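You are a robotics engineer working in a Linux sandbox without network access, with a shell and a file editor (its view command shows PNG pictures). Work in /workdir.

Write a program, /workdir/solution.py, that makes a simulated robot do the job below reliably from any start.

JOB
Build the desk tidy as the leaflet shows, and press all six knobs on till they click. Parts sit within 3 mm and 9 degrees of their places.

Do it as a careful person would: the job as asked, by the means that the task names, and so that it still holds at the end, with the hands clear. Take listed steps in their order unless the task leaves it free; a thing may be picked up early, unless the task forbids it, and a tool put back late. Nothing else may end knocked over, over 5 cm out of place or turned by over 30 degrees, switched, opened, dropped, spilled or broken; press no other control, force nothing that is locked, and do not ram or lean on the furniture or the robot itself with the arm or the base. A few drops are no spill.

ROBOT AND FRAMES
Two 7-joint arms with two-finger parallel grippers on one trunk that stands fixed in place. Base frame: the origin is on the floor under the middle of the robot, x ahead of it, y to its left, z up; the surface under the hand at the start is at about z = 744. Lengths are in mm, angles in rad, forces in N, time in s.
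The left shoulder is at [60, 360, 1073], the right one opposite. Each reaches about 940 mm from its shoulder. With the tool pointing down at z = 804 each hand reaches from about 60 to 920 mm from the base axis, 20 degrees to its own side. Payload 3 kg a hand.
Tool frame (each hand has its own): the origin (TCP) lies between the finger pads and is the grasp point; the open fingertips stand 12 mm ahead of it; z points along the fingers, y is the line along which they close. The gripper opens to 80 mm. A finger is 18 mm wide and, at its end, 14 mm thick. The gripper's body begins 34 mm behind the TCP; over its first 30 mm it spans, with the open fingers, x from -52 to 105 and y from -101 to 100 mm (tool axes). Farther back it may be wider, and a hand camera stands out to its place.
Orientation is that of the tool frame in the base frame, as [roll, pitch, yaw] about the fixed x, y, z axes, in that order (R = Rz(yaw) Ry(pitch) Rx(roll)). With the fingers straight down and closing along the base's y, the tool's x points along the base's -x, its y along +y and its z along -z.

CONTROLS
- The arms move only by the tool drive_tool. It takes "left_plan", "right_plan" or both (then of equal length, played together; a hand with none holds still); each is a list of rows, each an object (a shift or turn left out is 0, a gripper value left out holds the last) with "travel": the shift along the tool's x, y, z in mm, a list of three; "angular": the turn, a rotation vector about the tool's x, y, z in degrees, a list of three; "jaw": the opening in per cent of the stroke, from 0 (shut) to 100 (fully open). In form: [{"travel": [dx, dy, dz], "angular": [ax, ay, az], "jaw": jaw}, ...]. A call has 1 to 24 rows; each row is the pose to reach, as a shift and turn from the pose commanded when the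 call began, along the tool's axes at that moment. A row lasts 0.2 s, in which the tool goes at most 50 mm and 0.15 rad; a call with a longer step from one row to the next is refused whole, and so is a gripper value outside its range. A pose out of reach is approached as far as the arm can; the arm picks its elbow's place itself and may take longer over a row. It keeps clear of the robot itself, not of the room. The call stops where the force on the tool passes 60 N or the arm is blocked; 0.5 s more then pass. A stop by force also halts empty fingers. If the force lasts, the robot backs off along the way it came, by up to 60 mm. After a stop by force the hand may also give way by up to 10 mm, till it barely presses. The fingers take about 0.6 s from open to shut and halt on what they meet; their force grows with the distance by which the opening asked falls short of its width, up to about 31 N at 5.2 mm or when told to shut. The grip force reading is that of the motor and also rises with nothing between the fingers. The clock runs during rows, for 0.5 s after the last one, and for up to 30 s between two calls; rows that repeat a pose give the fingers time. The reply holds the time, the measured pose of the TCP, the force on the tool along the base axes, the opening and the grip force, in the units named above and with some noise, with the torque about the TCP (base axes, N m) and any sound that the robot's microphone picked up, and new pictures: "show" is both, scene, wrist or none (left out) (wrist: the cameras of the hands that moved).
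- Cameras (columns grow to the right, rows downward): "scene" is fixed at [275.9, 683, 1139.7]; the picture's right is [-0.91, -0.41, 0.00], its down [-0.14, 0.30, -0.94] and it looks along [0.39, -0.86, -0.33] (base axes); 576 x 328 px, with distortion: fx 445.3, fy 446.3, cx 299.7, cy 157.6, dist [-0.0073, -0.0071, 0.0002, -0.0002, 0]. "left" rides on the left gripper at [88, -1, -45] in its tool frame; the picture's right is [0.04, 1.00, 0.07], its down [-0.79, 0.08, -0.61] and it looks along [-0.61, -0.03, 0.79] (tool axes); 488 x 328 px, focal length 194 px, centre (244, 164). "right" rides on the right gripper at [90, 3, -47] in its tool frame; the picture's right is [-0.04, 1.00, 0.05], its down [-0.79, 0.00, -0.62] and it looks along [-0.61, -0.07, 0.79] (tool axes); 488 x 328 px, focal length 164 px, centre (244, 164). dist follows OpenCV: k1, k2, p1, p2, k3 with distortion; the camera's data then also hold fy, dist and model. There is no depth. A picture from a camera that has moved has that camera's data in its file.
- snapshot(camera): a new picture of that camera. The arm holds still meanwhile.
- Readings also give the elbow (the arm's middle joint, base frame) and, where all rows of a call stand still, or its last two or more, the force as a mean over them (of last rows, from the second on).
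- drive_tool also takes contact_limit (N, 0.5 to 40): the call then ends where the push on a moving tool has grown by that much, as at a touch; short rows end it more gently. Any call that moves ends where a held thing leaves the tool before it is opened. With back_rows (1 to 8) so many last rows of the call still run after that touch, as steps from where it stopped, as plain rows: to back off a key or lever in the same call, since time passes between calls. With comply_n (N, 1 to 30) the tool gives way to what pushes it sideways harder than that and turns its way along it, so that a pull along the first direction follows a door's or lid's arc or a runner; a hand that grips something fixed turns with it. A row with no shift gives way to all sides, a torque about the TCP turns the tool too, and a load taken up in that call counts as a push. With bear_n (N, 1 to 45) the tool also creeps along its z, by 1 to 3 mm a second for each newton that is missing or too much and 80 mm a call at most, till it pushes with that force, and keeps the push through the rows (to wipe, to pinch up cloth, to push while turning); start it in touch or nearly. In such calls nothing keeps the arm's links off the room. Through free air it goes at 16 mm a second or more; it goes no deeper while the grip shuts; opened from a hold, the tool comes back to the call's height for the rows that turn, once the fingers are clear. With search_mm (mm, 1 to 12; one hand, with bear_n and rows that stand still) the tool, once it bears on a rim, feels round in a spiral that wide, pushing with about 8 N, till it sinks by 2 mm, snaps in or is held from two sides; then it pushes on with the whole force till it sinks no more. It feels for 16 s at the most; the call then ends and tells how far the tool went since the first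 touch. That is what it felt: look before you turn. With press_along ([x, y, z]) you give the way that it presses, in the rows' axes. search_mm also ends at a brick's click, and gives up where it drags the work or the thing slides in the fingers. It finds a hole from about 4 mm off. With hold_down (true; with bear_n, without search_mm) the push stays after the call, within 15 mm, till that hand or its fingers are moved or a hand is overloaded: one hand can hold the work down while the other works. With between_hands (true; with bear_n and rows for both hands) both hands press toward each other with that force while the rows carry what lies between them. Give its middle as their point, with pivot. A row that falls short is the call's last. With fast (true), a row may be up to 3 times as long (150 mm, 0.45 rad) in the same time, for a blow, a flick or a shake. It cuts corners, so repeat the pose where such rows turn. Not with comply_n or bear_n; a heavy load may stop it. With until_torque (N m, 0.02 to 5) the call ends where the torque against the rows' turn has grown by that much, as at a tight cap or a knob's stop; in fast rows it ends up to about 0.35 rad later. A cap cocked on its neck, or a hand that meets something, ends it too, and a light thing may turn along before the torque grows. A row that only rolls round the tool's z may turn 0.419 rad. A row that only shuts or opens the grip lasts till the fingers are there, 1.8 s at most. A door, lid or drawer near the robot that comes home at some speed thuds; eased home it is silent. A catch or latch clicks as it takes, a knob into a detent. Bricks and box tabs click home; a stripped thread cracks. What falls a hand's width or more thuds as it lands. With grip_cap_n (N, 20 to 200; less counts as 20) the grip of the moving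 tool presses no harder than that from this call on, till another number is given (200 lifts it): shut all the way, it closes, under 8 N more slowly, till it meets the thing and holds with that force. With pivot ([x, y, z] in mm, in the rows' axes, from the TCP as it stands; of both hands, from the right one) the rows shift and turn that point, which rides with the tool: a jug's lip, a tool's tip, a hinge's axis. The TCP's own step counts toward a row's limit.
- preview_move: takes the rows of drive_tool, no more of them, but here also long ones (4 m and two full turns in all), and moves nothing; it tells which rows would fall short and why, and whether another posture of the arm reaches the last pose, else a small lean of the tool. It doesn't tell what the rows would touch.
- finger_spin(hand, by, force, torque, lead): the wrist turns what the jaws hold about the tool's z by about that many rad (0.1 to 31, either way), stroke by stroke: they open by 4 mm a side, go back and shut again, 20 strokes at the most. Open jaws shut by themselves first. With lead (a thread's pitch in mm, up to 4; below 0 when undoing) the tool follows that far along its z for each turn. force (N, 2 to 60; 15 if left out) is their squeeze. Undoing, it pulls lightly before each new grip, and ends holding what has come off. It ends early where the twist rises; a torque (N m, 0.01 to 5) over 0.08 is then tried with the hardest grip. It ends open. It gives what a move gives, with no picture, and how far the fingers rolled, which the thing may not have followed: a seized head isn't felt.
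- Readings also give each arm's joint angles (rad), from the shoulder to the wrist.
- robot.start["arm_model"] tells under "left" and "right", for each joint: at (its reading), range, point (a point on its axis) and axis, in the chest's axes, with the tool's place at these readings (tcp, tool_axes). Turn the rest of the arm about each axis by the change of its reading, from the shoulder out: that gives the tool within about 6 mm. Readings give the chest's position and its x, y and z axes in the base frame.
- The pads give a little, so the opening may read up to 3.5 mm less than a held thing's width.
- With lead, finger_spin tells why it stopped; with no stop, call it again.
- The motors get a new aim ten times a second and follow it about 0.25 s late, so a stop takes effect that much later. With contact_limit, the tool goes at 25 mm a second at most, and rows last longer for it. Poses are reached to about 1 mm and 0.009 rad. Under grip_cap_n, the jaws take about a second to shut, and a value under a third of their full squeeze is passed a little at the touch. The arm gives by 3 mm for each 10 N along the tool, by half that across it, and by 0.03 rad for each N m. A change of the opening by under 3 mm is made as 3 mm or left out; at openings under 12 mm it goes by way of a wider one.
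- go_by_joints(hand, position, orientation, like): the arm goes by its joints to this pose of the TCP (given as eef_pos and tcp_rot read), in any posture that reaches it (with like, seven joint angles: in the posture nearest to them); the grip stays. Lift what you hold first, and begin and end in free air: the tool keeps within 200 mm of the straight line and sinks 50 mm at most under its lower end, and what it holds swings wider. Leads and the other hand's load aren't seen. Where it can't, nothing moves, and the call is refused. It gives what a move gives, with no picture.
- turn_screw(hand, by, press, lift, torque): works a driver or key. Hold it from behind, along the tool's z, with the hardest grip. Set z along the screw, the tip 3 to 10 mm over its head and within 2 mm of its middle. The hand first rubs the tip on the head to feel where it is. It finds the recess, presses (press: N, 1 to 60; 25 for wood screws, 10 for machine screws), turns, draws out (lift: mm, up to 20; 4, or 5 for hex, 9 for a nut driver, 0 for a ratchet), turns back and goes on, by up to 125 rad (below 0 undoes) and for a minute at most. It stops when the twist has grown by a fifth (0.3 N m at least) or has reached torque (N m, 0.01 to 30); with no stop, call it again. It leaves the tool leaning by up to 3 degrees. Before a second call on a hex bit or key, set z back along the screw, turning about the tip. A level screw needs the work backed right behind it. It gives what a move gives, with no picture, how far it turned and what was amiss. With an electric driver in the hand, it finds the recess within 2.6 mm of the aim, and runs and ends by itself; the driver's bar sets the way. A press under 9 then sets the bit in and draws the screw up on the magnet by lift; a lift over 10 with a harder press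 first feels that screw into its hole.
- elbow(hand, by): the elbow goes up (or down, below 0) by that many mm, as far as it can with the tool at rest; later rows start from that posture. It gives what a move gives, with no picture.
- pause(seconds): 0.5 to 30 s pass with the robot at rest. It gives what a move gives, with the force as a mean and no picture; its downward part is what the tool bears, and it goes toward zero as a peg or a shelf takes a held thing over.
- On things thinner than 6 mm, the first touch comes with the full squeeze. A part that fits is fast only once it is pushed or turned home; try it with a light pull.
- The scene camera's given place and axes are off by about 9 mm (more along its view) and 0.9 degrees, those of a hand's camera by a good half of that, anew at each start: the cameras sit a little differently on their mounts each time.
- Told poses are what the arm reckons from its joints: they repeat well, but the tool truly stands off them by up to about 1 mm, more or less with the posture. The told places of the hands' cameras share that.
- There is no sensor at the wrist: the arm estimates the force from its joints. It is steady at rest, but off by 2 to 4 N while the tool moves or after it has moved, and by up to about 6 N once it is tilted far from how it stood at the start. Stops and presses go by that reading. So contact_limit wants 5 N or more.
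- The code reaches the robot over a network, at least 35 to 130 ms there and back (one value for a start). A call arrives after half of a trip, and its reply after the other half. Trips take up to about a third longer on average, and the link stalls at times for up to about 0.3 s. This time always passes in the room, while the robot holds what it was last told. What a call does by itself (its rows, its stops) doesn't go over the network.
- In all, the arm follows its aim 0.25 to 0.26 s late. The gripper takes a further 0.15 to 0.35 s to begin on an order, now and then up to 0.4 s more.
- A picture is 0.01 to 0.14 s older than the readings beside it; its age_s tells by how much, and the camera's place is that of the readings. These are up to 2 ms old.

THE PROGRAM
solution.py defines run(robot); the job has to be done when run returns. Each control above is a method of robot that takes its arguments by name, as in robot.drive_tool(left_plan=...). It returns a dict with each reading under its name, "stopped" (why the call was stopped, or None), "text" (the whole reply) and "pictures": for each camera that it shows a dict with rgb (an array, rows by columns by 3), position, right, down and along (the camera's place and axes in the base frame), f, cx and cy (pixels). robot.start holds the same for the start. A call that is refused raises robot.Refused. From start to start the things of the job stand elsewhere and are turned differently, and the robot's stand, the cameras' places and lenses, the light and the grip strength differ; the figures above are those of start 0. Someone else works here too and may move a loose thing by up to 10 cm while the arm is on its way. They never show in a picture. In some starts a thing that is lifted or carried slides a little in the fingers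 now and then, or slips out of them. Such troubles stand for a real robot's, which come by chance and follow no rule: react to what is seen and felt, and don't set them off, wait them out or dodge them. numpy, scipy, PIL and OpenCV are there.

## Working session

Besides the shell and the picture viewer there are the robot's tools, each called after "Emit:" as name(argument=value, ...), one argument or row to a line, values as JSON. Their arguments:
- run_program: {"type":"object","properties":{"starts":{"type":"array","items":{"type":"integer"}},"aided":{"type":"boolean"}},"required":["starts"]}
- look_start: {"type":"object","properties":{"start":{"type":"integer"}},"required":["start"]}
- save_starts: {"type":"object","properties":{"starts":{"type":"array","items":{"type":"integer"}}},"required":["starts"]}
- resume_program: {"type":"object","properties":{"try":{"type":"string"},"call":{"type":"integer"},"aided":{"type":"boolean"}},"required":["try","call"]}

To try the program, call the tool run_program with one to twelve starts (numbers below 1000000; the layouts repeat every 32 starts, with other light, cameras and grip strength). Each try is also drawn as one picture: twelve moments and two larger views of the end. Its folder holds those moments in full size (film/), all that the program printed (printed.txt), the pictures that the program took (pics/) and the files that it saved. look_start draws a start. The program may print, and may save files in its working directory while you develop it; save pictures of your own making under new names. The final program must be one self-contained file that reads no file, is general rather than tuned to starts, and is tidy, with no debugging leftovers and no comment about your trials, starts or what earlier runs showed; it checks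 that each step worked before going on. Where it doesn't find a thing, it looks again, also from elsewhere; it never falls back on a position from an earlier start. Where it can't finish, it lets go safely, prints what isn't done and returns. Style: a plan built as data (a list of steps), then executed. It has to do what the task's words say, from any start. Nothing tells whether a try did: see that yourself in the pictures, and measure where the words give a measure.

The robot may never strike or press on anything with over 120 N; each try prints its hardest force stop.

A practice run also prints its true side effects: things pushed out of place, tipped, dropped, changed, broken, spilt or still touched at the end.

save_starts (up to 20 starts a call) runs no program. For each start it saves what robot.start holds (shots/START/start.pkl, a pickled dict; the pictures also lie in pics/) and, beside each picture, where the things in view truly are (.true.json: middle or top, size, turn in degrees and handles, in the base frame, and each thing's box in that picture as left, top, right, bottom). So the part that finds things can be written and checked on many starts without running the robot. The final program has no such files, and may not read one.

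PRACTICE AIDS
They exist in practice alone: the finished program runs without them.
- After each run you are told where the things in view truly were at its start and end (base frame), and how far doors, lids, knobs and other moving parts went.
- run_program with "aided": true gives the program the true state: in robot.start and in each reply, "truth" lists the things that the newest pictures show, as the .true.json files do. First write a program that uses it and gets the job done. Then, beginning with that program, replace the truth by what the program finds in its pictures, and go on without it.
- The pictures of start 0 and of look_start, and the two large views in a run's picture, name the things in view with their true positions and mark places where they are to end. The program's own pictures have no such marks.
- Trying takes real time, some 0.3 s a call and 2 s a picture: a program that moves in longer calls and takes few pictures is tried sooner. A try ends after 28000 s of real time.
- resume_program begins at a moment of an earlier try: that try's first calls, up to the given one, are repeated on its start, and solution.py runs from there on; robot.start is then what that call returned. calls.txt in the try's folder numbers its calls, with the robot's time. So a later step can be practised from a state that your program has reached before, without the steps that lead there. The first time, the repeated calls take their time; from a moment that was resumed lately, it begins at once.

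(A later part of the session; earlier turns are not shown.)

Emit:
run_program(
  starts=[236,268,160,161,162,163,164,166],
  aided=true,
)

```text
start 236: the program ran to its end; ended at 1148 s after 679 calls; force stops 0; side effects: none; picture: runs/028_start236/film.png
truly, at the start (base frame, mm): grooved post middle [546.0, 30.0, 780.0], turned -120.0 degrees; grooved post middle [590.0, 312.0, 741.0], turned 15.0 degrees; grooved post middle [862.0, -29.0, 741.0], turned -86.0 degrees; grooved post middle [529.0, -40.0, 780.0], turned -89.0 degrees; grooved post middle [579.0, -399.0, 780.0], turned 161.0 degrees; grooved post middle [904.0, -341.0, 741.0], turned -156.0 degrees; teal tidy panel middle [749.0, 128.0, 781.0], turned 94.0 degrees; teal tidy panel middle [775.0, -248.0, 781.0], turned 94.0 degrees; yellow tidy panel middle [571.0, 116.0, 780.0], turned -86.0 degrees; yellow tidy panel middle [597.0, -260.0, 780.0], turned -86.0 degrees; orange tidy panel middle [631.0, 120.0, 774.0], turned -86.0 degrees; purple divider middle [715.0, -252.0, 773.0], turned -86.0 degrees; pink tidy panel middle [656.0, -256.0, 766.0], turned 94.0 degrees; pink tidy panel middle [690.0, 124.0, 766.0], turned 94.0 degrees; raspberry knob middle [542.0, 82.0, 749.0], turned 61.0 degrees; raspberry knob middle [607.0, -187.0, 749.0], turned 105.0 degrees
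truly, at the end (base frame, mm): grooved post middle [752.0, 8.0, 792.0], turned 95.0 degrees; grooved post middle [683.0, 4.0, 792.0], turned 94.0 degrees; grooved post middle [688.0, -65.0, 792.0], turned -177.0 degrees; grooved post middle [761.0, -130.0, 792.0], turned -86.0 degrees; grooved post middle [692.0, -134.0, 792.0], turned 96.0 degrees; grooved post middle [757.0, -61.0, 792.0], turned 94.0 degrees; teal tidy panel middle [759.0, -96.0, 790.0], turned 93.0 degrees; teal tidy panel middle [755.0, -27.0, 790.0], turned 94.0 degrees; yellow tidy panel middle [718.0, 6.0, 789.0], turned 4.0 degrees; yellow tidy panel middle [726.0, -132.0, 789.0], turned 3.0 degrees; orange tidy panel middle [723.0, -64.0, 783.0], turned -176.0 degrees; purple divider middle [724.0, -97.0, 773.0], turned -87.0 degrees; pink tidy panel middle [686.0, -31.0, 775.0], turned 94.0 degrees; pink tidy panel middle [690.0, -100.0, 775.0], turned 94.0 degrees; raspberry knob middle [688.0, -65.0, 840.0], turned -54.0 degrees; raspberry knob middle [753.0, 9.0, 840.0], turned -169.0 degrees

start 268: the program ran to its end; ended at 1242 s after 760 calls; force stops 0; side effects: none; picture: runs/028_start268/film.png
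truly, at the start (base frame, mm): grooved post middle [546.0, 30.0, 780.0], turned -120.0 degrees; grooved post middle [601.0, 316.0, 741.0], turned -96.0 degrees; grooved post middle [865.0, -24.0, 741.0], turned -94.0 degrees; grooved post middle [529.0, -40.0, 780.0], turned -89.0 degrees; grooved post middle [579.0, -399.0, 780.0], turned 161.0 degrees; grooved post middle [908.0, -330.0, 741.0], turned -12.0 degrees; teal tidy panel middle [749.0, 128.0, 781.0], turned 94.0 degrees; teal tidy panel middle [775.0, -248.0, 781.0], turned 94.0 degrees; yellow tidy panel middle [571.0, 116.0, 780.0], turned -86.0 degrees; yellow tidy panel middle [597.0, -260.0, 780.0], turned -86.0 degrees; orange tidy panel middle [631.0, 120.0, 774.0], turned -86.0 degrees; purple divider middle [715.0, -252.0, 773.0], turned -86.0 degrees; pink tidy panel middle [656.0, -256.0, 766.0], turned 94.0 degrees; pink tidy panel middle [690.0, 124.0, 766.0], turned 94.0 degrees; raspberry knob middle [542.0, 82.0, 749.0], turned 61.0 degrees; raspberry knob middle [607.0, -187.0, 749.0], turned 105.0 degrees
truly, at the end (base frame, mm): grooved post middle [752.0, 9.0, 792.0], turned -86.0 degrees; grooved post middle [683.0, 4.0, 792.0], turned 94.0 degrees; grooved post middle [687.0, -65.0, 792.0], turned 94.0 degrees; grooved post middle [761.0, -130.0, 792.0], turned -88.0 degrees; grooved post middle [693.0, -134.0, 792.0], turned -176.0 degrees; grooved post middle [757.0, -60.0, 792.0], turned -176.0 degrees; teal tidy panel middle [760.0, -94.0, 790.0], turned 94.0 degrees; teal tidy panel middle [754.0, -26.0, 790.0], turned 94.0 degrees; yellow tidy panel middle [727.0, -132.0, 789.0], turned 4.0 degrees; yellow tidy panel middle [717.0, 6.0, 789.0], turned 4.0 degrees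; orange tidy panel middle [722.0, -62.0, 783.0], turned -177.0 degrees; purple divider middle [725.0, -98.0, 773.0], turned -86.0 degrees; pink tidy panel middle [685.0, -30.0, 775.0], turned 94.0 degrees; pink tidy panel middle [690.0, -99.0, 775.0], turned 94.0 degrees; raspberry knob middle [688.0, -65.0, 840.0], turned 51.0 degrees; raspberry knob middle [752.0, 9.0, 840.0], turned 18.0 degrees

start 160: the program ran to its end; ended at 1056 s after 655 calls; force stops 0; side effects: none; picture: runs/028_start160/film.png
truly, at the start (base frame, mm): grooved post middle [594.0, -81.0, 791.0], turned -87.0 degrees; grooved post middle [594.0, 38.0, 791.0], turned -84.0 degrees; grooved post middle [835.0, 16.0, 791.0], turned 171.0 degrees; grooved post middle [538.0, -378.0, 781.0], turned 52.0 degrees; grooved post middle [586.0, -150.0, 791.0], turned 108.0 degrees; grooved post middle [858.0, -333.0, 754.0], turned -10.0 degrees; teal tidy panel middle [703.0, 113.0, 792.0], turned -100.0 degrees; teal tidy panel middle [695.0, -246.0, 792.0], turned 80.0 degrees; yellow tidy panel middle [648.0, 123.0, 791.0], turned 80.0 degrees; yellow tidy panel middle [751.0, -256.0, 791.0], turned 80.0 degrees; orange tidy panel middle [813.0, 94.0, 786.0], turned 80.0 degrees; purple divider middle [758.0, 103.0, 785.0], turned -100.0 degrees; pink tidy panel middle [640.0, -236.0, 778.0], turned -100.0 degrees; pink tidy panel middle [585.0, -226.0, 778.0], turned -100.0 degrees; raspberry knob middle [516.0, -151.0, 752.0], turned 36.0 degrees; raspberry knob middle [709.0, 259.0, 752.0], turned -152.0 degrees
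truly, at the end (base frame, mm): grooved post middle [767.0, -144.0, 802.0], turned -100.0 degrees; grooved post middle [702.0, -132.0, 802.0], turned -99.0 degrees; grooved post middle [778.0, -80.0, 802.0], turned 170.0 degrees; grooved post middle [725.0, -4.0, 802.0], turned -10.0 degrees; grooved post middle [714.0, -69.0, 802.0], turned 80.0 degrees; grooved post middle [790.0, -15.0, 802.0], turned -10.0 degrees; teal tidy panel middle [784.0, -47.0, 801.0], turned -100.0 degrees; teal tidy panel middle [773.0, -112.0, 801.0], turned 79.0 degrees; yellow tidy panel middle [757.0, -10.0, 800.0], turned -10.0 degrees; yellow tidy panel middle [734.0, -138.0, 800.0], turned -10.0 degrees; orange tidy panel middle [745.0, -74.0, 794.0], turned 170.0 degrees; purple divider middle [740.0, -106.0, 785.0], turned -100.0 degrees; pink tidy panel middle [708.0, -100.0, 787.0], turned -100.0 degrees; pink tidy panel middle [720.0, -36.0, 787.0], turned -100.0 degrees; raspberry knob middle [766.0, -144.0, 848.0], turned -31.0 degrees; raspberry knob middle [714.0, -68.0, 848.0], turned -65.0 degrees

start 161: the simulator could not run this start; take another

start 162: the program ran to its end; ended at 923 s after 546 calls; force stops 0; side effects: none; picture: runs/028_start162/film.png
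truly, at the start (base frame, mm): grooved post middle [698.0, 498.0, 776.0], turned 53.0 degrees; grooved post middle [501.0, 371.0, 776.0], turned 50.0 degrees; grooved post middle [815.0, 372.0, 776.0], turned 147.0 degrees; grooved post middle [573.0, -170.0, 786.0], turned -156.0 degrees; grooved post middle [709.0, -195.0, 776.0], turned -162.0 degrees; grooved post middle [857.0, 180.0, 749.0], turned 90.0 degrees; teal tidy panel middle [632.0, 312.0, 788.0], turned -85.0 degrees; teal tidy panel middle [719.0, -46.0, 788.0], turned -85.0 degrees; yellow tidy panel middle [689.0, 317.0, 787.0], turned 95.0 degrees; yellow tidy panel middle [776.0, -42.0, 787.0], turned 95.0 degrees; orange tidy panel middle [575.0, 308.0, 781.0], turned 95.0 degrees; purple divider middle [747.0, 322.0, 780.0], turned 95.0 degrees; pink tidy panel middle [662.0, -51.0, 773.0], turned 95.0 degrees; pink tidy panel middle [604.0, -56.0, 773.0], turned -85.0 degrees; raspberry knob middle [509.0, 203.0, 746.0], turned 30.0 degrees; raspberry knob middle [573.0, -44.0, 756.0], turned 56.0 degrees
truly, at the end (base frame, mm): grooved post middle [691.0, 133.0, 798.0], turned 4.0 degrees; grooved post middle [696.0, 67.0, 798.0], turned -178.0 degrees; grooved post middle [758.0, 139.0, 798.0], turned 95.0 degrees; grooved post middle [685.0, 201.0, 798.0], turned -174.0 degrees; grooved post middle [763.0, 72.0, 798.0], turned 95.0 degrees; grooved post middle [752.0, 206.0, 798.0], turned 95.0 degrees; teal tidy panel middle [755.0, 173.0, 796.0], turned -85.0 degrees; teal tidy panel middle [761.0, 106.0, 796.0], turned -86.0 degrees; yellow tidy panel middle [718.0, 203.0, 795.0], turned 5.0 degrees; yellow tidy panel middle [730.0, 69.0, 795.0], turned 5.0 degrees; orange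 tidy panel middle [725.0, 137.0, 790.0], turned -175.0 degrees; pink tidy panel middle [694.0, 100.0, 782.0], turned 95.0 degrees; pink tidy panel middle [689.0, 167.0, 782.0], turned -85.0 degrees; raspberry knob middle [763.0, 72.0, 845.0], turned -97.0 degrees; raspberry knob middle [752.0, 206.0, 845.0], turned -121.0 degrees; raspberry knob middle [685.0, 201.0, 845.0], turned -87.0 degrees

start 163: the program ran to its end; ended at 1050 s after 650 calls; force stops 0; side effects: none; picture: runs/028_start163/film.png
truly, at the start (base frame, mm): grooved post middle [493.0, 103.0, 781.0], turned 29.0 degrees; grooved post middle [665.0, 269.0, 771.0], turned -178.0 degrees; grooved post middle [774.0, 32.0, 771.0], turned -74.0 degrees; grooved post middle [560.0, -361.0, 781.0], turned 32.0 degrees; grooved post middle [426.0, -392.0, 771.0], turned 147.0 degrees; grooved post middle [631.0, -456.0, 743.0], turned -5.0 degrees; teal tidy panel middle [653.0, 103.0, 782.0], turned 77.0 degrees; teal tidy panel middle [518.0, -237.0, 782.0], turned 77.0 degrees; yellow tidy panel middle [463.0, -224.0, 781.0], turned 77.0 degrees; yellow tidy panel middle [542.0, 128.0, 781.0], turned -103.0 degrees; orange tidy panel middle [574.0, -249.0, 775.0], turned -103.0 degrees; purple divider middle [709.0, 91.0, 774.0], turned -103.0 degrees; pink tidy panel middle [630.0, -262.0, 768.0], turned 77.0 degrees; pink tidy panel middle [597.0, 116.0, 768.0], turned -103.0 degrees; raspberry knob middle [446.0, -93.0, 751.0], turned -135.0 degrees; raspberry knob middle [561.0, 238.0, 751.0], turned -135.0 degrees
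truly, at the end (base frame, mm): grooved post middle [651.0, -150.0, 792.0], turned -13.0 degrees; grooved post middle [585.0, -135.0, 792.0], turned 166.0 degrees; grooved post middle [665.0, -85.0, 792.0], turned -101.0 degrees; grooved post middle [680.0, -20.0, 792.0], turned 168.0 degrees; grooved post middle [615.0, -5.0, 792.0], turned -13.0 degrees; grooved post middle [601.0, -70.0, 792.0], turned -103.0 degrees; teal tidy panel middle [658.0, -117.0, 791.0], turned 77.0 degrees; teal tidy panel middle [673.0, -52.0, 791.0], turned 77.0 degrees; yellow tidy panel middle [647.0, -13.0, 790.0], turned -13.0 degrees; yellow tidy panel middle [618.0, -142.0, 790.0], turned -13.0 degrees; orange tidy panel middle [633.0, -78.0, 784.0], turned 167.0 degrees; purple divider middle [626.0, -110.0, 774.0], turned -103.0 degrees; pink tidy panel middle [593.0, -102.0, 776.0], turned 77.0 degrees; pink tidy panel middle [608.0, -37.0, 776.0], turned -103.0 degrees; raspberry knob middle [680.0, -20.0, 839.0], turned -102.0 degrees; raspberry knob middle [600.0, -70.0, 839.0], turned -175.0 degrees

start 164: the program ran to its end; ended at 1457 s after 783 calls; force stops 0; side effects: none; picture: runs/028_start164/film.png
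truly, at the start (base frame, mm): grooved post middle [536.0, 301.0, 791.0], turned 19.0 degrees; grooved post middle [481.0, 325.0, 791.0], turned 73.0 degrees; grooved post middle [709.0, -16.0, 752.0], turned -105.0 degrees; grooved post middle [359.0, -126.0, 781.0], turned -87.0 degrees; grooved post middle [503.0, -335.0, 781.0], turned -176.0 degrees; grooved post middle [601.0, -288.0, 791.0], turned 90.0 degrees; teal tidy panel middle [647.0, 177.0, 792.0], turned 83.0 degrees; teal tidy panel middle [543.0, -182.0, 792.0], turned 83.0 degrees; yellow tidy panel middle [531.0, 192.0, 791.0], turned 83.0 degrees; yellow tidy panel middle [427.0, -167.0, 791.0], turned -97.0 degrees; orange tidy panel middle [601.0, -189.0, 785.0], turned -97.0 degrees; purple divider middle [589.0, 185.0, 784.0], turned -97.0 degrees; pink tidy panel middle [485.0, -175.0, 777.0], turned -97.0 degrees; pink tidy panel middle [473.0, 199.0, 777.0], turned 83.0 degrees; raspberry knob middle [406.0, 31.0, 760.0], turned -15.0 degrees; raspberry knob middle [356.0, -207.0, 754.0], turned -95.0 degrees
truly, at the end (base frame, mm): grooved post middle [611.0, -74.0, 802.0], turned -7.0 degrees; grooved post middle [561.0, 70.0, 802.0], turned -7.0 degrees; grooved post middle [620.0, -6.0, 802.0], turned 84.0 degrees; grooved post middle [552.0, 2.0, 802.0], turned -97.0 degrees; grooved post middle [543.0, -65.0, 802.0], turned 178.0 degrees; grooved post middle [628.0, 61.0, 802.0], turned 83.0 degrees; teal tidy panel middle [615.0, -41.0, 801.0], turned 83.0 degrees; teal tidy panel middle [624.0, 27.0, 801.0], turned 83.0 degrees; yellow tidy panel middle [577.0, -69.0, 800.0], turned -8.0 degrees; yellow tidy panel middle [594.0, 66.0, 800.0], turned -7.0 degrees; orange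 tidy panel middle [586.0, -2.0, 794.0], turned 172.0 degrees; purple divider middle [581.0, -36.0, 784.0], turned -97.0 degrees; pink tidy panel middle [547.0, -31.0, 786.0], turned -98.0 degrees; pink tidy panel middle [556.0, 36.0, 786.0], turned 83.0 degrees; raspberry knob middle [611.0, -74.0, 850.0], turned -58.0 degrees; raspberry knob middle [543.0, -65.0, 850.0], turned 175.0 degrees

start 166: the program ran to its end; ended at 861 s after 547 calls; force stops 0; side effects: none; picture: runs/028_start166/film.png
truly, at the start (base frame, mm): grooved post middle [501.0, -19.0, 782.0], turned -152.0 degrees; grooved post middle [516.0, 26.0, 782.0], turned 163.0 degrees; grooved post middle [735.0, 294.0, 782.0], turned 166.0 degrees; grooved post middle [563.0, -67.0, 782.0], turned -13.0 degrees; grooved post middle [719.0, -343.0, 772.0], turned 83.0 degrees; grooved post middle [752.0, -114.0, 782.0], turned 143.0 degrees; teal tidy panel middle [611.0, -182.0, 783.0], turned 94.0 degrees; teal tidy panel middle [584.0, 192.0, 783.0], turned 94.0 degrees; yellow tidy panel middle [525.0, 188.0, 782.0], turned -86.0 degrees; yellow tidy panel middle [670.0, -178.0, 782.0], turned 94.0 degrees; orange tidy panel middle [703.0, 201.0, 776.0], turned 94.0 degrees; purple divider middle [729.0, -174.0, 775.0], turned 94.0 degrees; pink tidy panel middle [552.0, -186.0, 769.0], turned 94.0 degrees; pink tidy panel middle [644.0, 197.0, 769.0], turned -86.0 degrees; raspberry knob middle [483.0, 87.0, 751.0], turned 158.0 degrees; raspberry knob middle [510.0, -233.0, 751.0], turned 47.0 degrees
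truly, at the end (base frame, mm): grooved post middle [648.0, -60.0, 794.0], turned -176.0 degrees; grooved post middle [717.0, -55.0, 794.0], turned 94.0 degrees; grooved post middle [643.0, 9.0, 794.0], turned -86.0 degrees; grooved post middle [706.0, 82.0, 794.0], turned -175.0 degrees; grooved post middle [638.0, 77.0, 794.0], turned 4.0 degrees; grooved post middle [712.0, 14.0, 794.0], turned 4.0 degrees; teal tidy panel middle [714.0, -21.0, 792.0], turned 94.0 degrees; teal tidy panel middle [710.0, 48.0, 792.0], turned 95.0 degrees; yellow tidy panel middle [672.0, 79.0, 791.0], turned 4.0 degrees; yellow tidy panel middle [682.0, -58.0, 791.0], turned 5.0 degrees; orange tidy panel middle [678.0, 12.0, 785.0], turned -175.0 degrees; purple divider middle [680.0, -24.0, 775.0], turned 94.0 degrees; pink tidy panel middle [641.0, 43.0, 777.0], turned 94.0 degrees; pink tidy panel middle [645.0, -26.0, 777.0], turned -86.0 degrees; raspberry knob middle [707.0, 82.0, 842.0], turned 132.0 degrees; raspberry knob middle [643.0, 8.0, 842.0], turned 153.0 degrees
```

```bash
cd /workdir && python br.py 8 600 | tail -150
```

```text
== runs/027_start204
== runs/028_start160
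3 post#157: R2(0>0) x x x x
16 knob#490: L25(29>-60)S R7(30>-60) !is not where it was! <517 knob@[-90,173,24]z[-,-,-1]y> L21(-59>30)S R7(-45>45)
19 knob#630: R3(-15>-14) ALL DONE
== runs/028_start162
19 knob#523: L3(0>0) ALL DONE
== runs/028_start163
14 knob#383: L3(0>0) x PRESS
15 knob#429: L3(0>0) PRESS
16 knob#469: L3(0>0) x PRESS
17 knob#514: L3(-14>-15) PRESS
18 knob#553: L2(0>0) x x PRESS
19 knob#603: R3(0>0) PRESS ALL DONE
== runs/028_start164
0 post#68: rake <76 post@[180,-6,1]z[-.6,.8,]y> rake <100 post@[178,-21,1]z[-.6,.8,]y> rake <126 post@[164,-42,1]z[-.2,1,]y> rake <147 post@[156,-80,1]z[,1,-]y> R26(10>10)S R7(-50>40)
3 post#249: L2(0>0) !it has slid in the fingers! insp0.84(-7,0,4) on
14 knob#506: L4(14>14) PRESS
15 knob#546: R3(0>0) POP PRESS
16 knob#587: L3(-15>-15) PRESS
17 knob#624: R3(0>0) SLIP12 <636 knob@[-53,38,10]z[.2,1,-]y.26> L3(0>0)
18 knob#673: L3(0>-30) PRESS
19 knob#709: rake <718 knob@[-73,47,11]z[.7,.7,.1]y.04> L18(-35>-30)S L7(-45>45) ALL DONE
== runs/028_start166
19 knob#517: R3(-15>-14) ALL DONE
== runs/028_start236
14 knob#445: R3(0>0) POP PRESS
15 knob#482: L3(-14>-14) !the arm stopped on its way (left hand out of reach, approach! L3(-14>-14) !it has slid in the fingers! insp0.88(1,2,0) on x
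16 knob#524: R3(15>15) PRESS
17 knob#565: R3(0>0) POP PRESS
18 knob#603: L3(-4>29) !is not where it was! <606 knob@[-179,-11,-2]z[,-,1]y> L3(-15>-14)
19 knob#647: R3(15>14) ALL DONE
== runs/028_start268
3 post#240: R2(0>0) SLIP15 <249 post@[-92,24,11]z[.8,.6,-]y> L15(-49>39) x
4 post#286: R2(0>0) x x !it cannot be brought over its place! insp0.84(1,7,-0) on
11 orange#458: R4(10>9) x x x !it does not go in! insp0.91(3,9,-7) aside R4(10>9)
17 knob#653: R3(0>0) x x x x
19 knob#729: R3(-15>-15) ALL DONE
```

```bash
cd /workdir && wc -l src/*.py && cat build.py && cat src/99_run.py && cat t_main.py | head -80
```

```text
   150 src/10_geometry.py
   217 src/20_shapes.py
   214 src/30_fit.py
   210 src/40_arms.py
   413 src/50_find.py
   319 src/60_plan.py
    33 src/70_steps.py
   503 src/80_build.py
    12 src/99_run.py
  2071 total
import glob,sys
fs=sorted(glob.glob('/workdir/src/[0-9]*.py'))
src=''.join(open(f).read() for f in fs)
for f in sys.argv[1:]: src+='\n\n'+open(f).read()
open('/workdir/solution.py','w').write(src.rstrip()+'\n'); compile(src,'solution.py','exec')
def run(robot):
    builder, undone = Builder(robot), list(PLAN)
    try:
        builder.survey()
        for step in PLAN:
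            builder.do(step)
            undone.remove(step)
    except (Trouble, Impasse, robot.Refused) as reason:
        print(f"Stopped: {reason}. Not done: {', '.join(step.name for step in undone)}.")
    else:
        print("The desk tidy is built and all six knobs have clicked.")
    builder.withdraw()
RESUME=None; LAST=20; P_DROP=0
def run(robot):
    r=Proxy(robot); b=Builder(r); first=0; DROP['p']=P_DROP; DROP['rng']=np.random.default_rng(int(time.time())); ok=True
    try:
        if RESUME: load_state(b,RESUME); first,r.n=map(int,RESUME[:-4].split('_')[-2:])
        else:
            b.survey(); print('scale',b.scene.scale,'kit',b.scene.kit[:3,3],{k:b.scene.missing(k) for k in STOCK if b.scene.missing(k)})
        for i,st in list(enumerate(PLAN))[first:LAST]:
            save_state(b,'state_%d_%d.pkl'%(i,r.n)); print('STEP',i,st.name,'call',r.n); DROP['left']=1
            try: b.do(st)
            except Impasse as e:
                print('IMPASSE',e); ok=False
                if not P_DROP or b.held: break
        save_state(b,'state_%d_%d.pkl'%(LAST,r.n)); b.withdraw(); print('ALL DONE' if ok else 'FAILED')
    except (Trouble,Impasse) as e: print('TROUBLE',e)
    finally: pickle.dump(VIEWS,open('views.pkl','wb')); pickle.dump(LOG,open('log.pkl','wb'))
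    print(' '*2500)
```

```bash
cd /workdir && cat src/70_steps.py && sed -n 1,420p src/80_build.py
```

```text
# ---------------------------------------------------------------- the plan


@dataclass
class Step:
    """A part and its seat, in the kit's nominal coordinates; it enters `depth` above the seat."""
    name: str
    kind: str
    seat: tuple
    heading: float
    depth: float


BACK, FRONT = BASE_X + PITCH / 2, BASE_X - PITCH / 2
POST_TOP = BASE_TOP + POST_LENGTH
CORNERS = {"back middle": (BACK, 0), "back left": (BACK, PITCH), "back right": (BACK, -PITCH),
           "front middle": (FRONT, 0), "front right": (FRONT, -PITCH), "front left": (FRONT, PITCH)}
PLAN = [
    *(Step(f"{name} post", "post", (x, y, BASE_TOP + POST_LENGTH / 2), 0, ROD_TIP - BASE_TOP)
      for name, (x, y) in CORNERS.items()),
    Step("left teal back panel", "teal", (BACK, PITCH / 2, BASE_TOP), 90, POST_LENGTH),
    Step("right teal back panel", "teal", (BACK, -PITCH / 2, BASE_TOP), 90, POST_LENGTH),
    Step("left yellow side panel", "yellow", (BASE_X, PITCH, BASE_TOP), 0, POST_LENGTH),
    Step("right yellow side panel", "yellow", (BASE_X, -PITCH, BASE_TOP), 0, POST_LENGTH),
    Step("purple divider", "purple", (BASE_X, -PITCH / 2, BASE_TOP - TAB), 90, TAB),
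    Step("orange middle panel", "orange", (BASE_X, 0, BASE_TOP), 0, POST_LENGTH),
    Step("left pink front panel", "pink", (FRONT, PITCH / 2, BASE_TOP), 90, POST_LENGTH),
    Step("right pink front panel", "pink", (FRONT, -PITCH / 2, BASE_TOP), 90, POST_LENGTH),
    *(Step(f"{name} knob", "knob", (x, y, POST_TOP + KNOB_HEIGHT / 2), 0, ROD_TIP - POST_TOP)
      for name, (x, y) in CORNERS.items()),
]


# ---------------------------------------------------------------- moving and looking

OVERVIEWS = [(540, 230, 1030), (620, 160, 1100), (470, 320, 1100)]
# Poses from which the left hand looks over its half of the kit, and at one spot: x, y, height, heading and dip.
SURVEY = [(-90, 290, 165, 60, 20), (-130, 300, 165, 0, 20), (-20, 330, 165, -50, 20), (140, 310, 165, 0, 10),
          (130, 270, 160, -150, 10), (120, 90, 150, -170, 10), (20, 70, 140, -170, 0), (20, 70, 140, -85, 0),
          (20, 70, 140, 0, 0), (20, 70, 140, 60, 0), (10, 90, 150, 55, 35), (-120, 90, 160, 0, 35),
          (-90, 130, 150, -100, 35), (110, 170, 160, -20, 5), (-40, 200, 260, 0, 10)]
CLOSE_LOOK = [(30, 0, 150, -150, 5), (0, 40, 150, -75, 10), (-40, 0, 160, 0, 10), (0, -40, 150, 60, 10),
              (50, 0, 210, 0, 10)]
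ON_THE_SPOT = (2, 2, 0.1, 0.002, 0.002, 0.1)
IN_THE_SLOT = (0.25, 0.5, 0.05, 0.04, 0.001, 0.01)
IN_ITS_CORNERS = (0.5, 0.5, 0.01, 1e-4, 1e-4, 0.005)


def viewpoints(hand, frame, stations):
    for x, y, z, heading, dip in stations:
        pose = frame @ shift(x, y * SIDE[hand], z) @ turn(Z, heading * SIDE[hand]) @ turn(Y, dip) @ DOWN
        pose = within_reach(hand, pose, 700)
        if posture(hand, pose).strain < np.inf:
            yield pose


def carry(things, change):
    for thing in things:
        thing.pose = change @ thing.pose


class Mover:
    """Moves one hand at a time over the kit and keeps the scene up to date."""

    def __init__(self, robot):
        self.arms = Arms(robot)
        self.scene = self.planner = self.transfer = None
        self.hand = HANDS[0]
        self.held = self.in_hand = self.last_seen = None

    @property
    def aim(self):
        return self.arms.aim(self.hand)

    def find_kit(self):
        """Looks over the table till the kit's edges fit the pictures; returns these, its pose and its scale."""
        arms = self.arms
        overviews = [arms.look(hand) for hand in HANDS]
        for x, y, z in OVERVIEWS:
            for hand in sorted(HANDS, key=lambda hand: SIDE[hand] * arms.pose(hand)[1, 3]):
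                arms.swing(hand, shift(x, y * SIDE[hand], z) @ turn(Y, 15) @ DOWN, settle=2)
            overviews += [arms.look(hand) for hand in HANDS]
            rough, views = rough_kit(overviews), list(overviews)
            for hand in HANDS:
                arms.swing(OTHER[hand], REST[OTHER[hand]], settle=0)
                self.hand = hand
                for pose in viewpoints(hand, rough, SURVEY):
                    arms.swing(hand, pose, settle=2)
                    views.append(arms.look(hand))
            fitted = calibrate(views, rough)
            if fitted:
                return views, *fitted
        raise Impasse("the kit is not to be seen")

    def survey(self):
        """Finds the kit, calibrates the cameras on it, and locates every part."""
        views, kit, scale = self.find_kit()
        scene = self.scene = Scene(views, kit, scale)
        for view in views:
            view.move(inverse(register(view, scene.mat, scene.others())))
        fit_thing(scene.base, views, [scene.mat], IN_ITS_CORNERS)
        scene.find_racked_panels(views)
        scene.find_loose("post", views, 0.65)
        scene.find_loose("knob", views, 0.65)
        self.planner = Planner(scene, self.arms)
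        self.search(STOCK)

    def search(self, kinds, hints=()):
        """Looks for the missing parts of these kinds: first where one was last seen, then everywhere."""
        scene, views = self.scene, []
        tours = [(hand, scene.kit, SURVEY) for hand in (self.hand, OTHER[self.hand])]
        if self.last_seen is not None:
            hands = sorted(HANDS, key=lambda hand: length(SHOULDER[hand] - self.last_seen))
            tours = [(hands[0], shift(*self.last_seen[:2], scene.kit[2, 3]), CLOSE_LOOK)]
            tours += [(hand, scene.kit, SURVEY) for hand in hands]
        for (hand, frame, stations), least in zip(tours, (0.78, 0.72, 0.6)[-len(tours):]):
            if any(scene.missing(kind) for kind in kinds):
                self.use(hand)
                self.travel(self.aloft(self.aim), gap=STROKE)
                for pose in viewpoints(hand, frame, stations):
                    self.travel(self.aloft(pose))
                    views.append(self.observe())
                for view in views:
                    view.move(inverse(register(view, scene.mat, scene.others())))
                scene.forget_moved(views)
                for kind in filter(scene.missing, STOCK):
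                    scene.find_loose(kind, views, least, hints if kind in kinds else ())
        self.last_seen = None

    def lose(self, part, what_happened):
        """Forgets where the part is, so that it will be looked for."""
        self.scene.parts.remove(part)
        self.held, self.last_seen = None, part.middle
        raise Trouble(f"the {part.kind} part {what_happened}")

    def use(self, hand):
        """Makes this the working hand; the other one goes out of its way."""
        if self.arms.twisted(self.hand):
            self.travel(within_reach(self.hand, shift(z=50) @ self.aloft(self.aim), 640), settle=0)
            self.arms.untwist(self.hand)
        if hand != self.hand:
            self.travel(REST[self.hand], settle=0)
            self.hand = hand

    def drive(self, waypoints, **options):
        stopped = self.arms.drive(self.hand, waypoints, **options)
        if self.held:
            self.held.pose = self.arms.pose(self.hand) @ self.in_hand
            if self.arms.gap(self.hand) < 1.5 or stopped and "left the" in stopped:
                self.lose(self.held, "slipped out of the fingers")
        return stopped

    def rise(self, height, step=ROW_TRAVEL, settle=0):
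        self.drive([within_reach(self.hand, shift(z=height) @ self.aim, FULL_STRETCH + 2)], step=step, settle=settle)

    def load(self, gap=None):
        """The boxes of the working hand and of what it holds, in the tool's frame."""
        boxes = hand_boxes(gap or self.arms.gap(self.hand))
        return np.vstack([boxes, moved_boxes(self.in_hand, self.held.shape.boxes)]) if self.held else boxes

    def aloft(self, tool, headroom=HEADROOM):
        return self.planner.aloft(self.hand, tool, self.load(), headroom)

    def travel(self, goal, gap=None, settle=2):
        stopped = self.drive(self.planner.path(self.hand, goal, self.load(gap)), settle=settle)
        if stopped:
            raise Trouble(f"the arm stopped on its way ({stopped})")
        if gap is not None:
            self.arms.set_gap(self.hand, gap)

    def observe(self, tidy=False):
        """A picture from the working hand, which tells exactly where that hand, the mat and, if asked, the tidy are."""
        scene, view = self.scene, self.arms.look(self.hand)
        stations = [self.transfer.start, self.transfer.end] if self.transfer else []
        carry(scene.on_mat(self.held) + stations, register(view, scene.mat, scene.others()))
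        self.arms.set_pose(self.hand, view.tool)
        if self.held:
            self.held.pose = view.tool @ self.in_hand
        if tidy:
            before = scene.base.pose
            fit_thing(scene.base, [view], scene.others(), IN_ITS_CORNERS)
            carry(scene.built_in() + [station for station in stations if station.final], scene.base.pose @ inverse(before))
        return view

    def refit(self, part, view, sigmas=ON_THE_SPOT):
        """Corrects the part's pose by the view; a panel in a rack may lean either way."""
        slot = self.scene.slot_of(part.pose) if part.kind in PANEL_OUTLINES else None
        if slot is None:
            return fit_thing(part, [view], self.scene.others(), sigmas, frame=shift(*part.position))
        leans = [slot @ turn(X, lean) for lean in (0, 2.5, -2.5)]
        return fit_from(leans, part, [view], self.scene.others(), IN_THE_SLOT)


# ---------------------------------------------------------------- doing the steps

ATTEMPTS = 24
PROBES = [(0, 0), (-0.8, 0), (0.8, 0), (0, 0.8), (0, -0.8), (-1.6, 0), (1.6, 0)]
PANEL_PROBES = [(0, 0), (0, 0.7), (0, -0.7)]
SLIPS = sorted(itertools.product((-5, 0, 5), (-5, 0, 5), range(-48, 49, 6)), key=length)
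FULL_PRESS, LIGHT_PRESS = 47.0, 12.0
TOLERANCE = 3.0


class Builder(Mover):
    """Carries out the plan's steps and checks each of them."""

    def __init__(self, robot):
        super().__init__(robot)
        self.misses = self.strokes = self.dead_ends = self.clicks_due = 0

    def grasp_pose(self):
        """The tool's pose for taking the transfer's part, after a look at that."""
        part, start = self.transfer.part, self.transfer.start
        fit = self.refit(part, self.observe())
        if fit.count > 12 and fit.agreement < 0.55:
            self.lose(part, "is not where it was")
        start.pose = self.scene.as_gripped(part)
        return start.pose @ self.transfer.take

    def pick(self):
        """Takes the transfer's part after a close look at it, and lifts it."""
        transfer = self.transfer
        part, start, width = transfer.part, transfer.start, transfer.grip.width
        self.use(transfer.hand)
        self.travel(self.aloft(shift(-55 * (start.depth > 0), 0, 40) @ start.pose @ transfer.take), width + start.play)
        if self.drive(self.planner.path(self.hand, shift(z=start.rise) @ self.grasp_pose(), self.load()), settle=2):
            self.lose(part, "cannot be reached: the hand met something")
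        tool = self.grasp_pose()
        self.planner.failed_grips.append(transfer.grip)
        self.drive([shift(z=-transfer.grip.grope) @ tool], step=2 if transfer.grip.grope else 5, contact_limit=8)
        if self.arms.pose(self.hand)[2, 3] - tool[2, 3] > TOLERANCE:
            self.lose(part, "cannot be reached: the fingers met something")
        gap = self.arms.set_gap(self.hand, 0)
        if abs(gap - width + 1) > 2:
            self.arms.set_gap(self.hand, max(gap, width) + start.play)
            self.lose(part, f"is not in the fingers, which closed to {gap:.1f} mm")
        self.held, self.in_hand = part, clamped(part, inverse(self.arms.pose(self.hand)) @ start.pose)
        self.planner.failed_grips.pop()
        self.misses = 0
        self.rise(16, step=6)

    def find_in_hand(self, views):
        """Fits the held part wherever it may have slid or swung to between the fingers."""
        tool = views[0].tool
        guesses = [tool @ shift(x, 0, z) @ turn(Y, angle) @ self.in_hand for x, z, angle in SLIPS]
        return fit_from(guesses, self.held, views, self.scene.others(), (2, 0.2, 2, 0.003, 0.05, 0.005), tool)

    def check_hold(self, view):
        """Measures how the part sits in the fingers."""
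        fit = fit_thing(self.held, [view], self.scene.others(), (0.5, 0.2, 0.5, 0.003, 0.01, 0.005), frame=view.tool)
        seen = self.held.pose
        if fit.agreement < 0.65 and self.find_in_hand([view]).agreement > 0.85:
            raise Trouble("it has slid in the fingers")
        self.held.pose, self.in_hand = seen, inverse(view.tool) @ seen

    def inspect(self):
        """Shows the held part to the other hand's camera and measures how it sits in the fingers."""
        arms, idle = self.arms, OTHER[self.hand]
        self.travel(shift(430, -40 * SIDE[idle], 1010) @ DOWN)
        facing = shift(430, 150 * SIDE[idle], 1010) @ turn(Z, -90 * SIDE[idle]) @ turn(Y, -30) @ DOWN
        arms.swing(idle, facing, gap=STROKE, settle=2)
        views = [arms.look(self.hand), arms.look(idle)]
        arms.swing(idle, REST[idle])
        if self.find_in_hand(views).agreement > 0.5:
            self.in_hand = inverse(views[0].tool) @ self.held.pose

    def foot(self, pose):
        """The middle of the held part's lower end, were the part at this pose."""
        return np.r_[pose[:2, 3], lowest(moved_boxes(pose, self.held.shape.boxes))]

    def steer(self, goal, heights):
        """Sinks the held part to these heights over the goal, centring its foot; returns how far that is off."""
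        for height in heights:
            miss = self.foot(goal) + height * Z - self.foot(self.held.pose)
            if self.drive([shift(*miss * (0.8, 0.8, 1)) @ self.aim], step=5, settle=0, contact_limit=8):
                break
        return length((self.foot(goal) - self.foot(self.held.pose))[:2])

    def lower(self, goal, height, force, step=5):
        """Sinks the held part to this height over the goal or till it meets something; returns what is missing."""
        self.drive([shift(z=goal[2, 3] + height - self.held.position[2]) @ self.aim],
                   step=step, settle=0, contact_limit=force)
        return self.held.position[2] - goal[2, 3] - height

    def between_grooves(self, seat, view):
        """A panel's seat, moved to where the grooves of its two posts truly are."""
        mouths = []
        for side in (-1, 1):
            rod = moved(seat, (side * self.scene.scale * PITCH / 2, 0, 0))
            post = min(self.scene.built_in("post"), key=lambda post: length(post.position - rod))
            self.refit(post, view, (0.5, 0.5, 0.05, 0.001, 0.001, 0.05))
            axes = np.r_[post.pose[:3, :2].T, -post.pose[:3, :2].T]
            mouths.append(post.position + 9 * axes[np.argmin(side * axes @ seat[:3, 0])])
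        (x0, y0, _), (x1, y1, _) = moved(inverse(seat), mouths)
        return seat @ shift((x0 + x1) / 2, (y0 + y1) / 2) @ turn(Z, np.degrees((y1 - y0) / (x1 - x0)))

    def line_up(self, station, attitude):
        """Looks at the held part and its seat, turns the part to match, and returns the seat."""
        view = self.observe(station.final)
        self.check_hold(view)
        seat = station.pose @ attitude
        if station.final and self.held.kind in GROOVED:
            seat = self.between_grooves(seat, view)
        twist = np.r_[0, 0, 0, difference(seat, self.held.pose)[3:]]
        if length(twist) > 0.012:
            self.drive([nudged(self.aim, twist)])
        return seat

    def enter(self, seat, depth):
        """Feels for the opening that lies this high over the seat. A miss may swing a panel in the fingers."""
        probes, step = (PANEL_PROBES, 1) if self.held.kind in PANEL_OUTLINES else (PROBES, 2)
        for offset in probes:
            if self.steer(seat @ shift(*offset), depth + np.array([7, 4.5, 3, 1.5])) > TOLERANCE:
                raise Trouble("it cannot be brought over its place")
            if not depth or self.lower(seat, max(depth - 18, depth / 2), 6, step) < 1.5:
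                return
        self.misses += 1
        raise Trouble("it does not go in")

    def put(self):
        """Brings the held part over the transfer's end, feeds it in, and returns its pose there."""
        station, tool = self.transfer.end, self.transfer.leave
        attitude = min(symmetries(self.held.kind), key=lambda same: length(difference(same, tool @ self.in_hand)[3:]))
        drop = length((tool @ inverse(self.transfer.grip.tool))[:3, 3])
        self.travel(self.aloft(station.pose @ attitude @ inverse(self.in_hand), self.scene.scale * ROD_TIP + 11))
        seat = self.line_up(station, attitude)
        if self.held.position[2] - seat[2, 3] > station.depth + 30:
            self.steer(seat, (self.held.position[2] - seat[2, 3] - 10, station.rise))
            seat = self.line_up(station, attitude)
        self.enter(seat, station.depth)
        if self.lower(seat, drop - 1, 8) > 6 and self.lower(seat, drop - 1, 16) > 10:
            self.rise(seat[2, 3] + station.depth - self.held.position[2], step=8)
            self.misses += 1
            raise Trouble("it jams on its way down")
        return seat

    def let_go(self, pose):
        """Opens the fingers on the held part, which is to come to rest at this pose, and rises off it."""
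        self.arms.set_gap(self.hand, self.arms.gap(self.hand) + self.transfer.end.play)
        self.held.pose, self.held = pose, None
        self.rise(20, step=10)

    def hand_over(self):
        """Passes the held panel to the other hand, which takes it by its faces."""
        arms, part, giver, meeting = self.arms, self.held, self.hand, self.transfer.end
        self.travel(meeting.pose @ self.transfer.leave)
        self.check_hold(arms.look(giver))
        taker, grip = meeting.taker, self.planner.plain_grip(part)
        tool = min((part.pose @ same for same in symmetries(part.kind)),
                   key=lambda pose: length(difference(pose, meeting.pose)[3:])) @ grip.tool
        arms.set_pose(taker, arms.told_pose(taker))
        stopped = (arms.swing(taker, tool @ shift(z=-70), gap=24)
                   or arms.drive(taker, [tool], step=5, contact_limit=10))
        if stopped or abs(arms.set_gap(taker, 0) - grip.width) > 2:
            leaving = taker
        else:
            leaving, self.hand, self.transfer.hand = giver, taker, taker
            self.in_hand = inverse(tool) @ part.pose
        arms.set_gap(leaving, arms.gap(leaving) + 14)
        arms.drive(leaving, [arms.aim(leaving) @ shift(z=-70)], step=20)
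        arms.swing(leaving, REST[leaving], settle=0)

    def replan(self, goal):
        """Measures how the held part sits in the fingers; it goes on to the goal, or aside to be taken anew."""
        transfer, planner = self.transfer, self.planner
        self.rise(15, step=6)
        self.inspect()
        onward = [goal] * (self.misses < 2)
        back = [Station(transfer.start.pose, transfer.start.depth, 6, (0, 3, 6, 12))]
        if not any(planner.reroute(transfer, self.in_hand, stations)
                   for stations in (onward, planner.stopovers(self.held), back)):
            raise Trouble("there is no place to leave it")

    @property
    def clicked(self):
        return self.arms.clicks >= self.clicks_due

    def push(self, force):
        """Pushes down harder and harder, till a click is heard or this force is reached, then just bears on."""
        start, unloaded, clicks = self.aim, self.arms.force(self.hand), self.arms.clicks
        while self.arms.clicks <= clicks and start[2, 3] - self.aim[2, 3] < 45:
            felt = self.arms.force(self.hand) - unloaded
            deeper = shift(*0.1 * felt[:2], -np.clip((force + 4 - felt[2]) / 4, 1, 6))
            if felt[2] > force or self.drive([deeper @ self.aim]):
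                break
        self.drive([shift(z=self.arms.pose(self.hand)[2, 3] - start[2, 3] - 3.5) @ start], step=5)

    def touch(self, hand, tool):
        """Sets the tips of the shut fingers down, at about this pose."""
        self.use(hand)
        self.travel(self.aloft(shift(z=15) @ tool), gap=0)
        self.observe()
        self.drive(self.planner.descent(hand, shift(z=-6) @ tool), step=4, settle=0, contact_limit=8)

    def press_top(self, part, force):
        top = np.r_[part.position[:2], (part.boxes[:, 0] + extents(part.boxes))[:3, 2].min()]
        cost, hand, tool = self.planner.touch(part, top)
        if cost == np.inf:
            raise Trouble("no hand gets at its top")
        self.touch(hand, tool)
        self.push(force)
        self.rise(25)

    def draw_out(self, part):
        """Draws a part that lies awkwardly along under the fingertips, if they get at it."""
        stroke = self.planner.rake(part)
        if stroke:
            hand, tool, way = stroke
            self.strokes += 1
            self.touch(hand, tool)
            self.drive([shift(*way) @ self.aim], step=4, bear_n=6, press_along=(-Z @ tool[:3, :3]).tolist())
            self.rise(25, settle=2)
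            part.pose = shift(*way) @ part.pose
            self.lose(part, "had to be drawn into the open")

    def look_at_seat(self, part, seat):
        """Looks from the side at a part that was put on its seat, and measures how it sits."""
        above = self.aloft(shift(z=20) @ self.aim)
        if part.kind in PANEL_OUTLINES:
            turned = (within_reach(self.hand, nudged(above, np.r_[0, 0, 0, angle * Z])) for angle in (-1, 1))
            above = self.aloft(min(turned, key=lambda pose: (posture(self.hand, pose).strain, pose[0, 0])))
        self.travel(above)
        sigmas = (0.5, 0.5, 1.5, 0.005, 0.005, 0.1 if part.kind == "post" else 0.01)
        fit = fit_from([shift(z=height) @ seat for height in range(0, 22, 3)], part, [self.observe(tidy=True)],
                       self.scene.others(), sigmas, enough=0.6)
        if fit.count < 8:
            part.pose = seat
        elif fit.agreement < 0.6:
            self.lose(part, "is not on its seat")

    def press_home(self, part, seat):
        """Presses a knob that has not clicked, or another part that stands proud, and checks the result."""
        part.built_in = True
        if part.kind == "knob":
            for knob in sorted([part] + self.scene.built_in("knob"), key=lambda knob: knob is not part):
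                if not self.clicked:
                    self.press_top(knob, FULL_PRESS)
            part.built_in = self.clicked
        elif part.position[2] - seat[2, 3] > 2:
            self.press_top(part, LIGHT_PRESS)
            self.look_at_seat(part, seat)
            part.built_in = part.position[2] - seat[2, 3] < TOLERANCE
        if not part.built_in:
            raise Trouble("it does not go home")

    def build_in(self):
        """Puts the held part on its seat, presses it home and checks that it sits there."""
        part, self.clicks_due = self.held, self.arms.clicks + 1
        seat = self.put()
        if part.kind == "knob" and not self.clicked:
            self.push(FULL_PRESS)
        self.let_go(seat)
        if part.kind != "knob" or not self.clicked:
```

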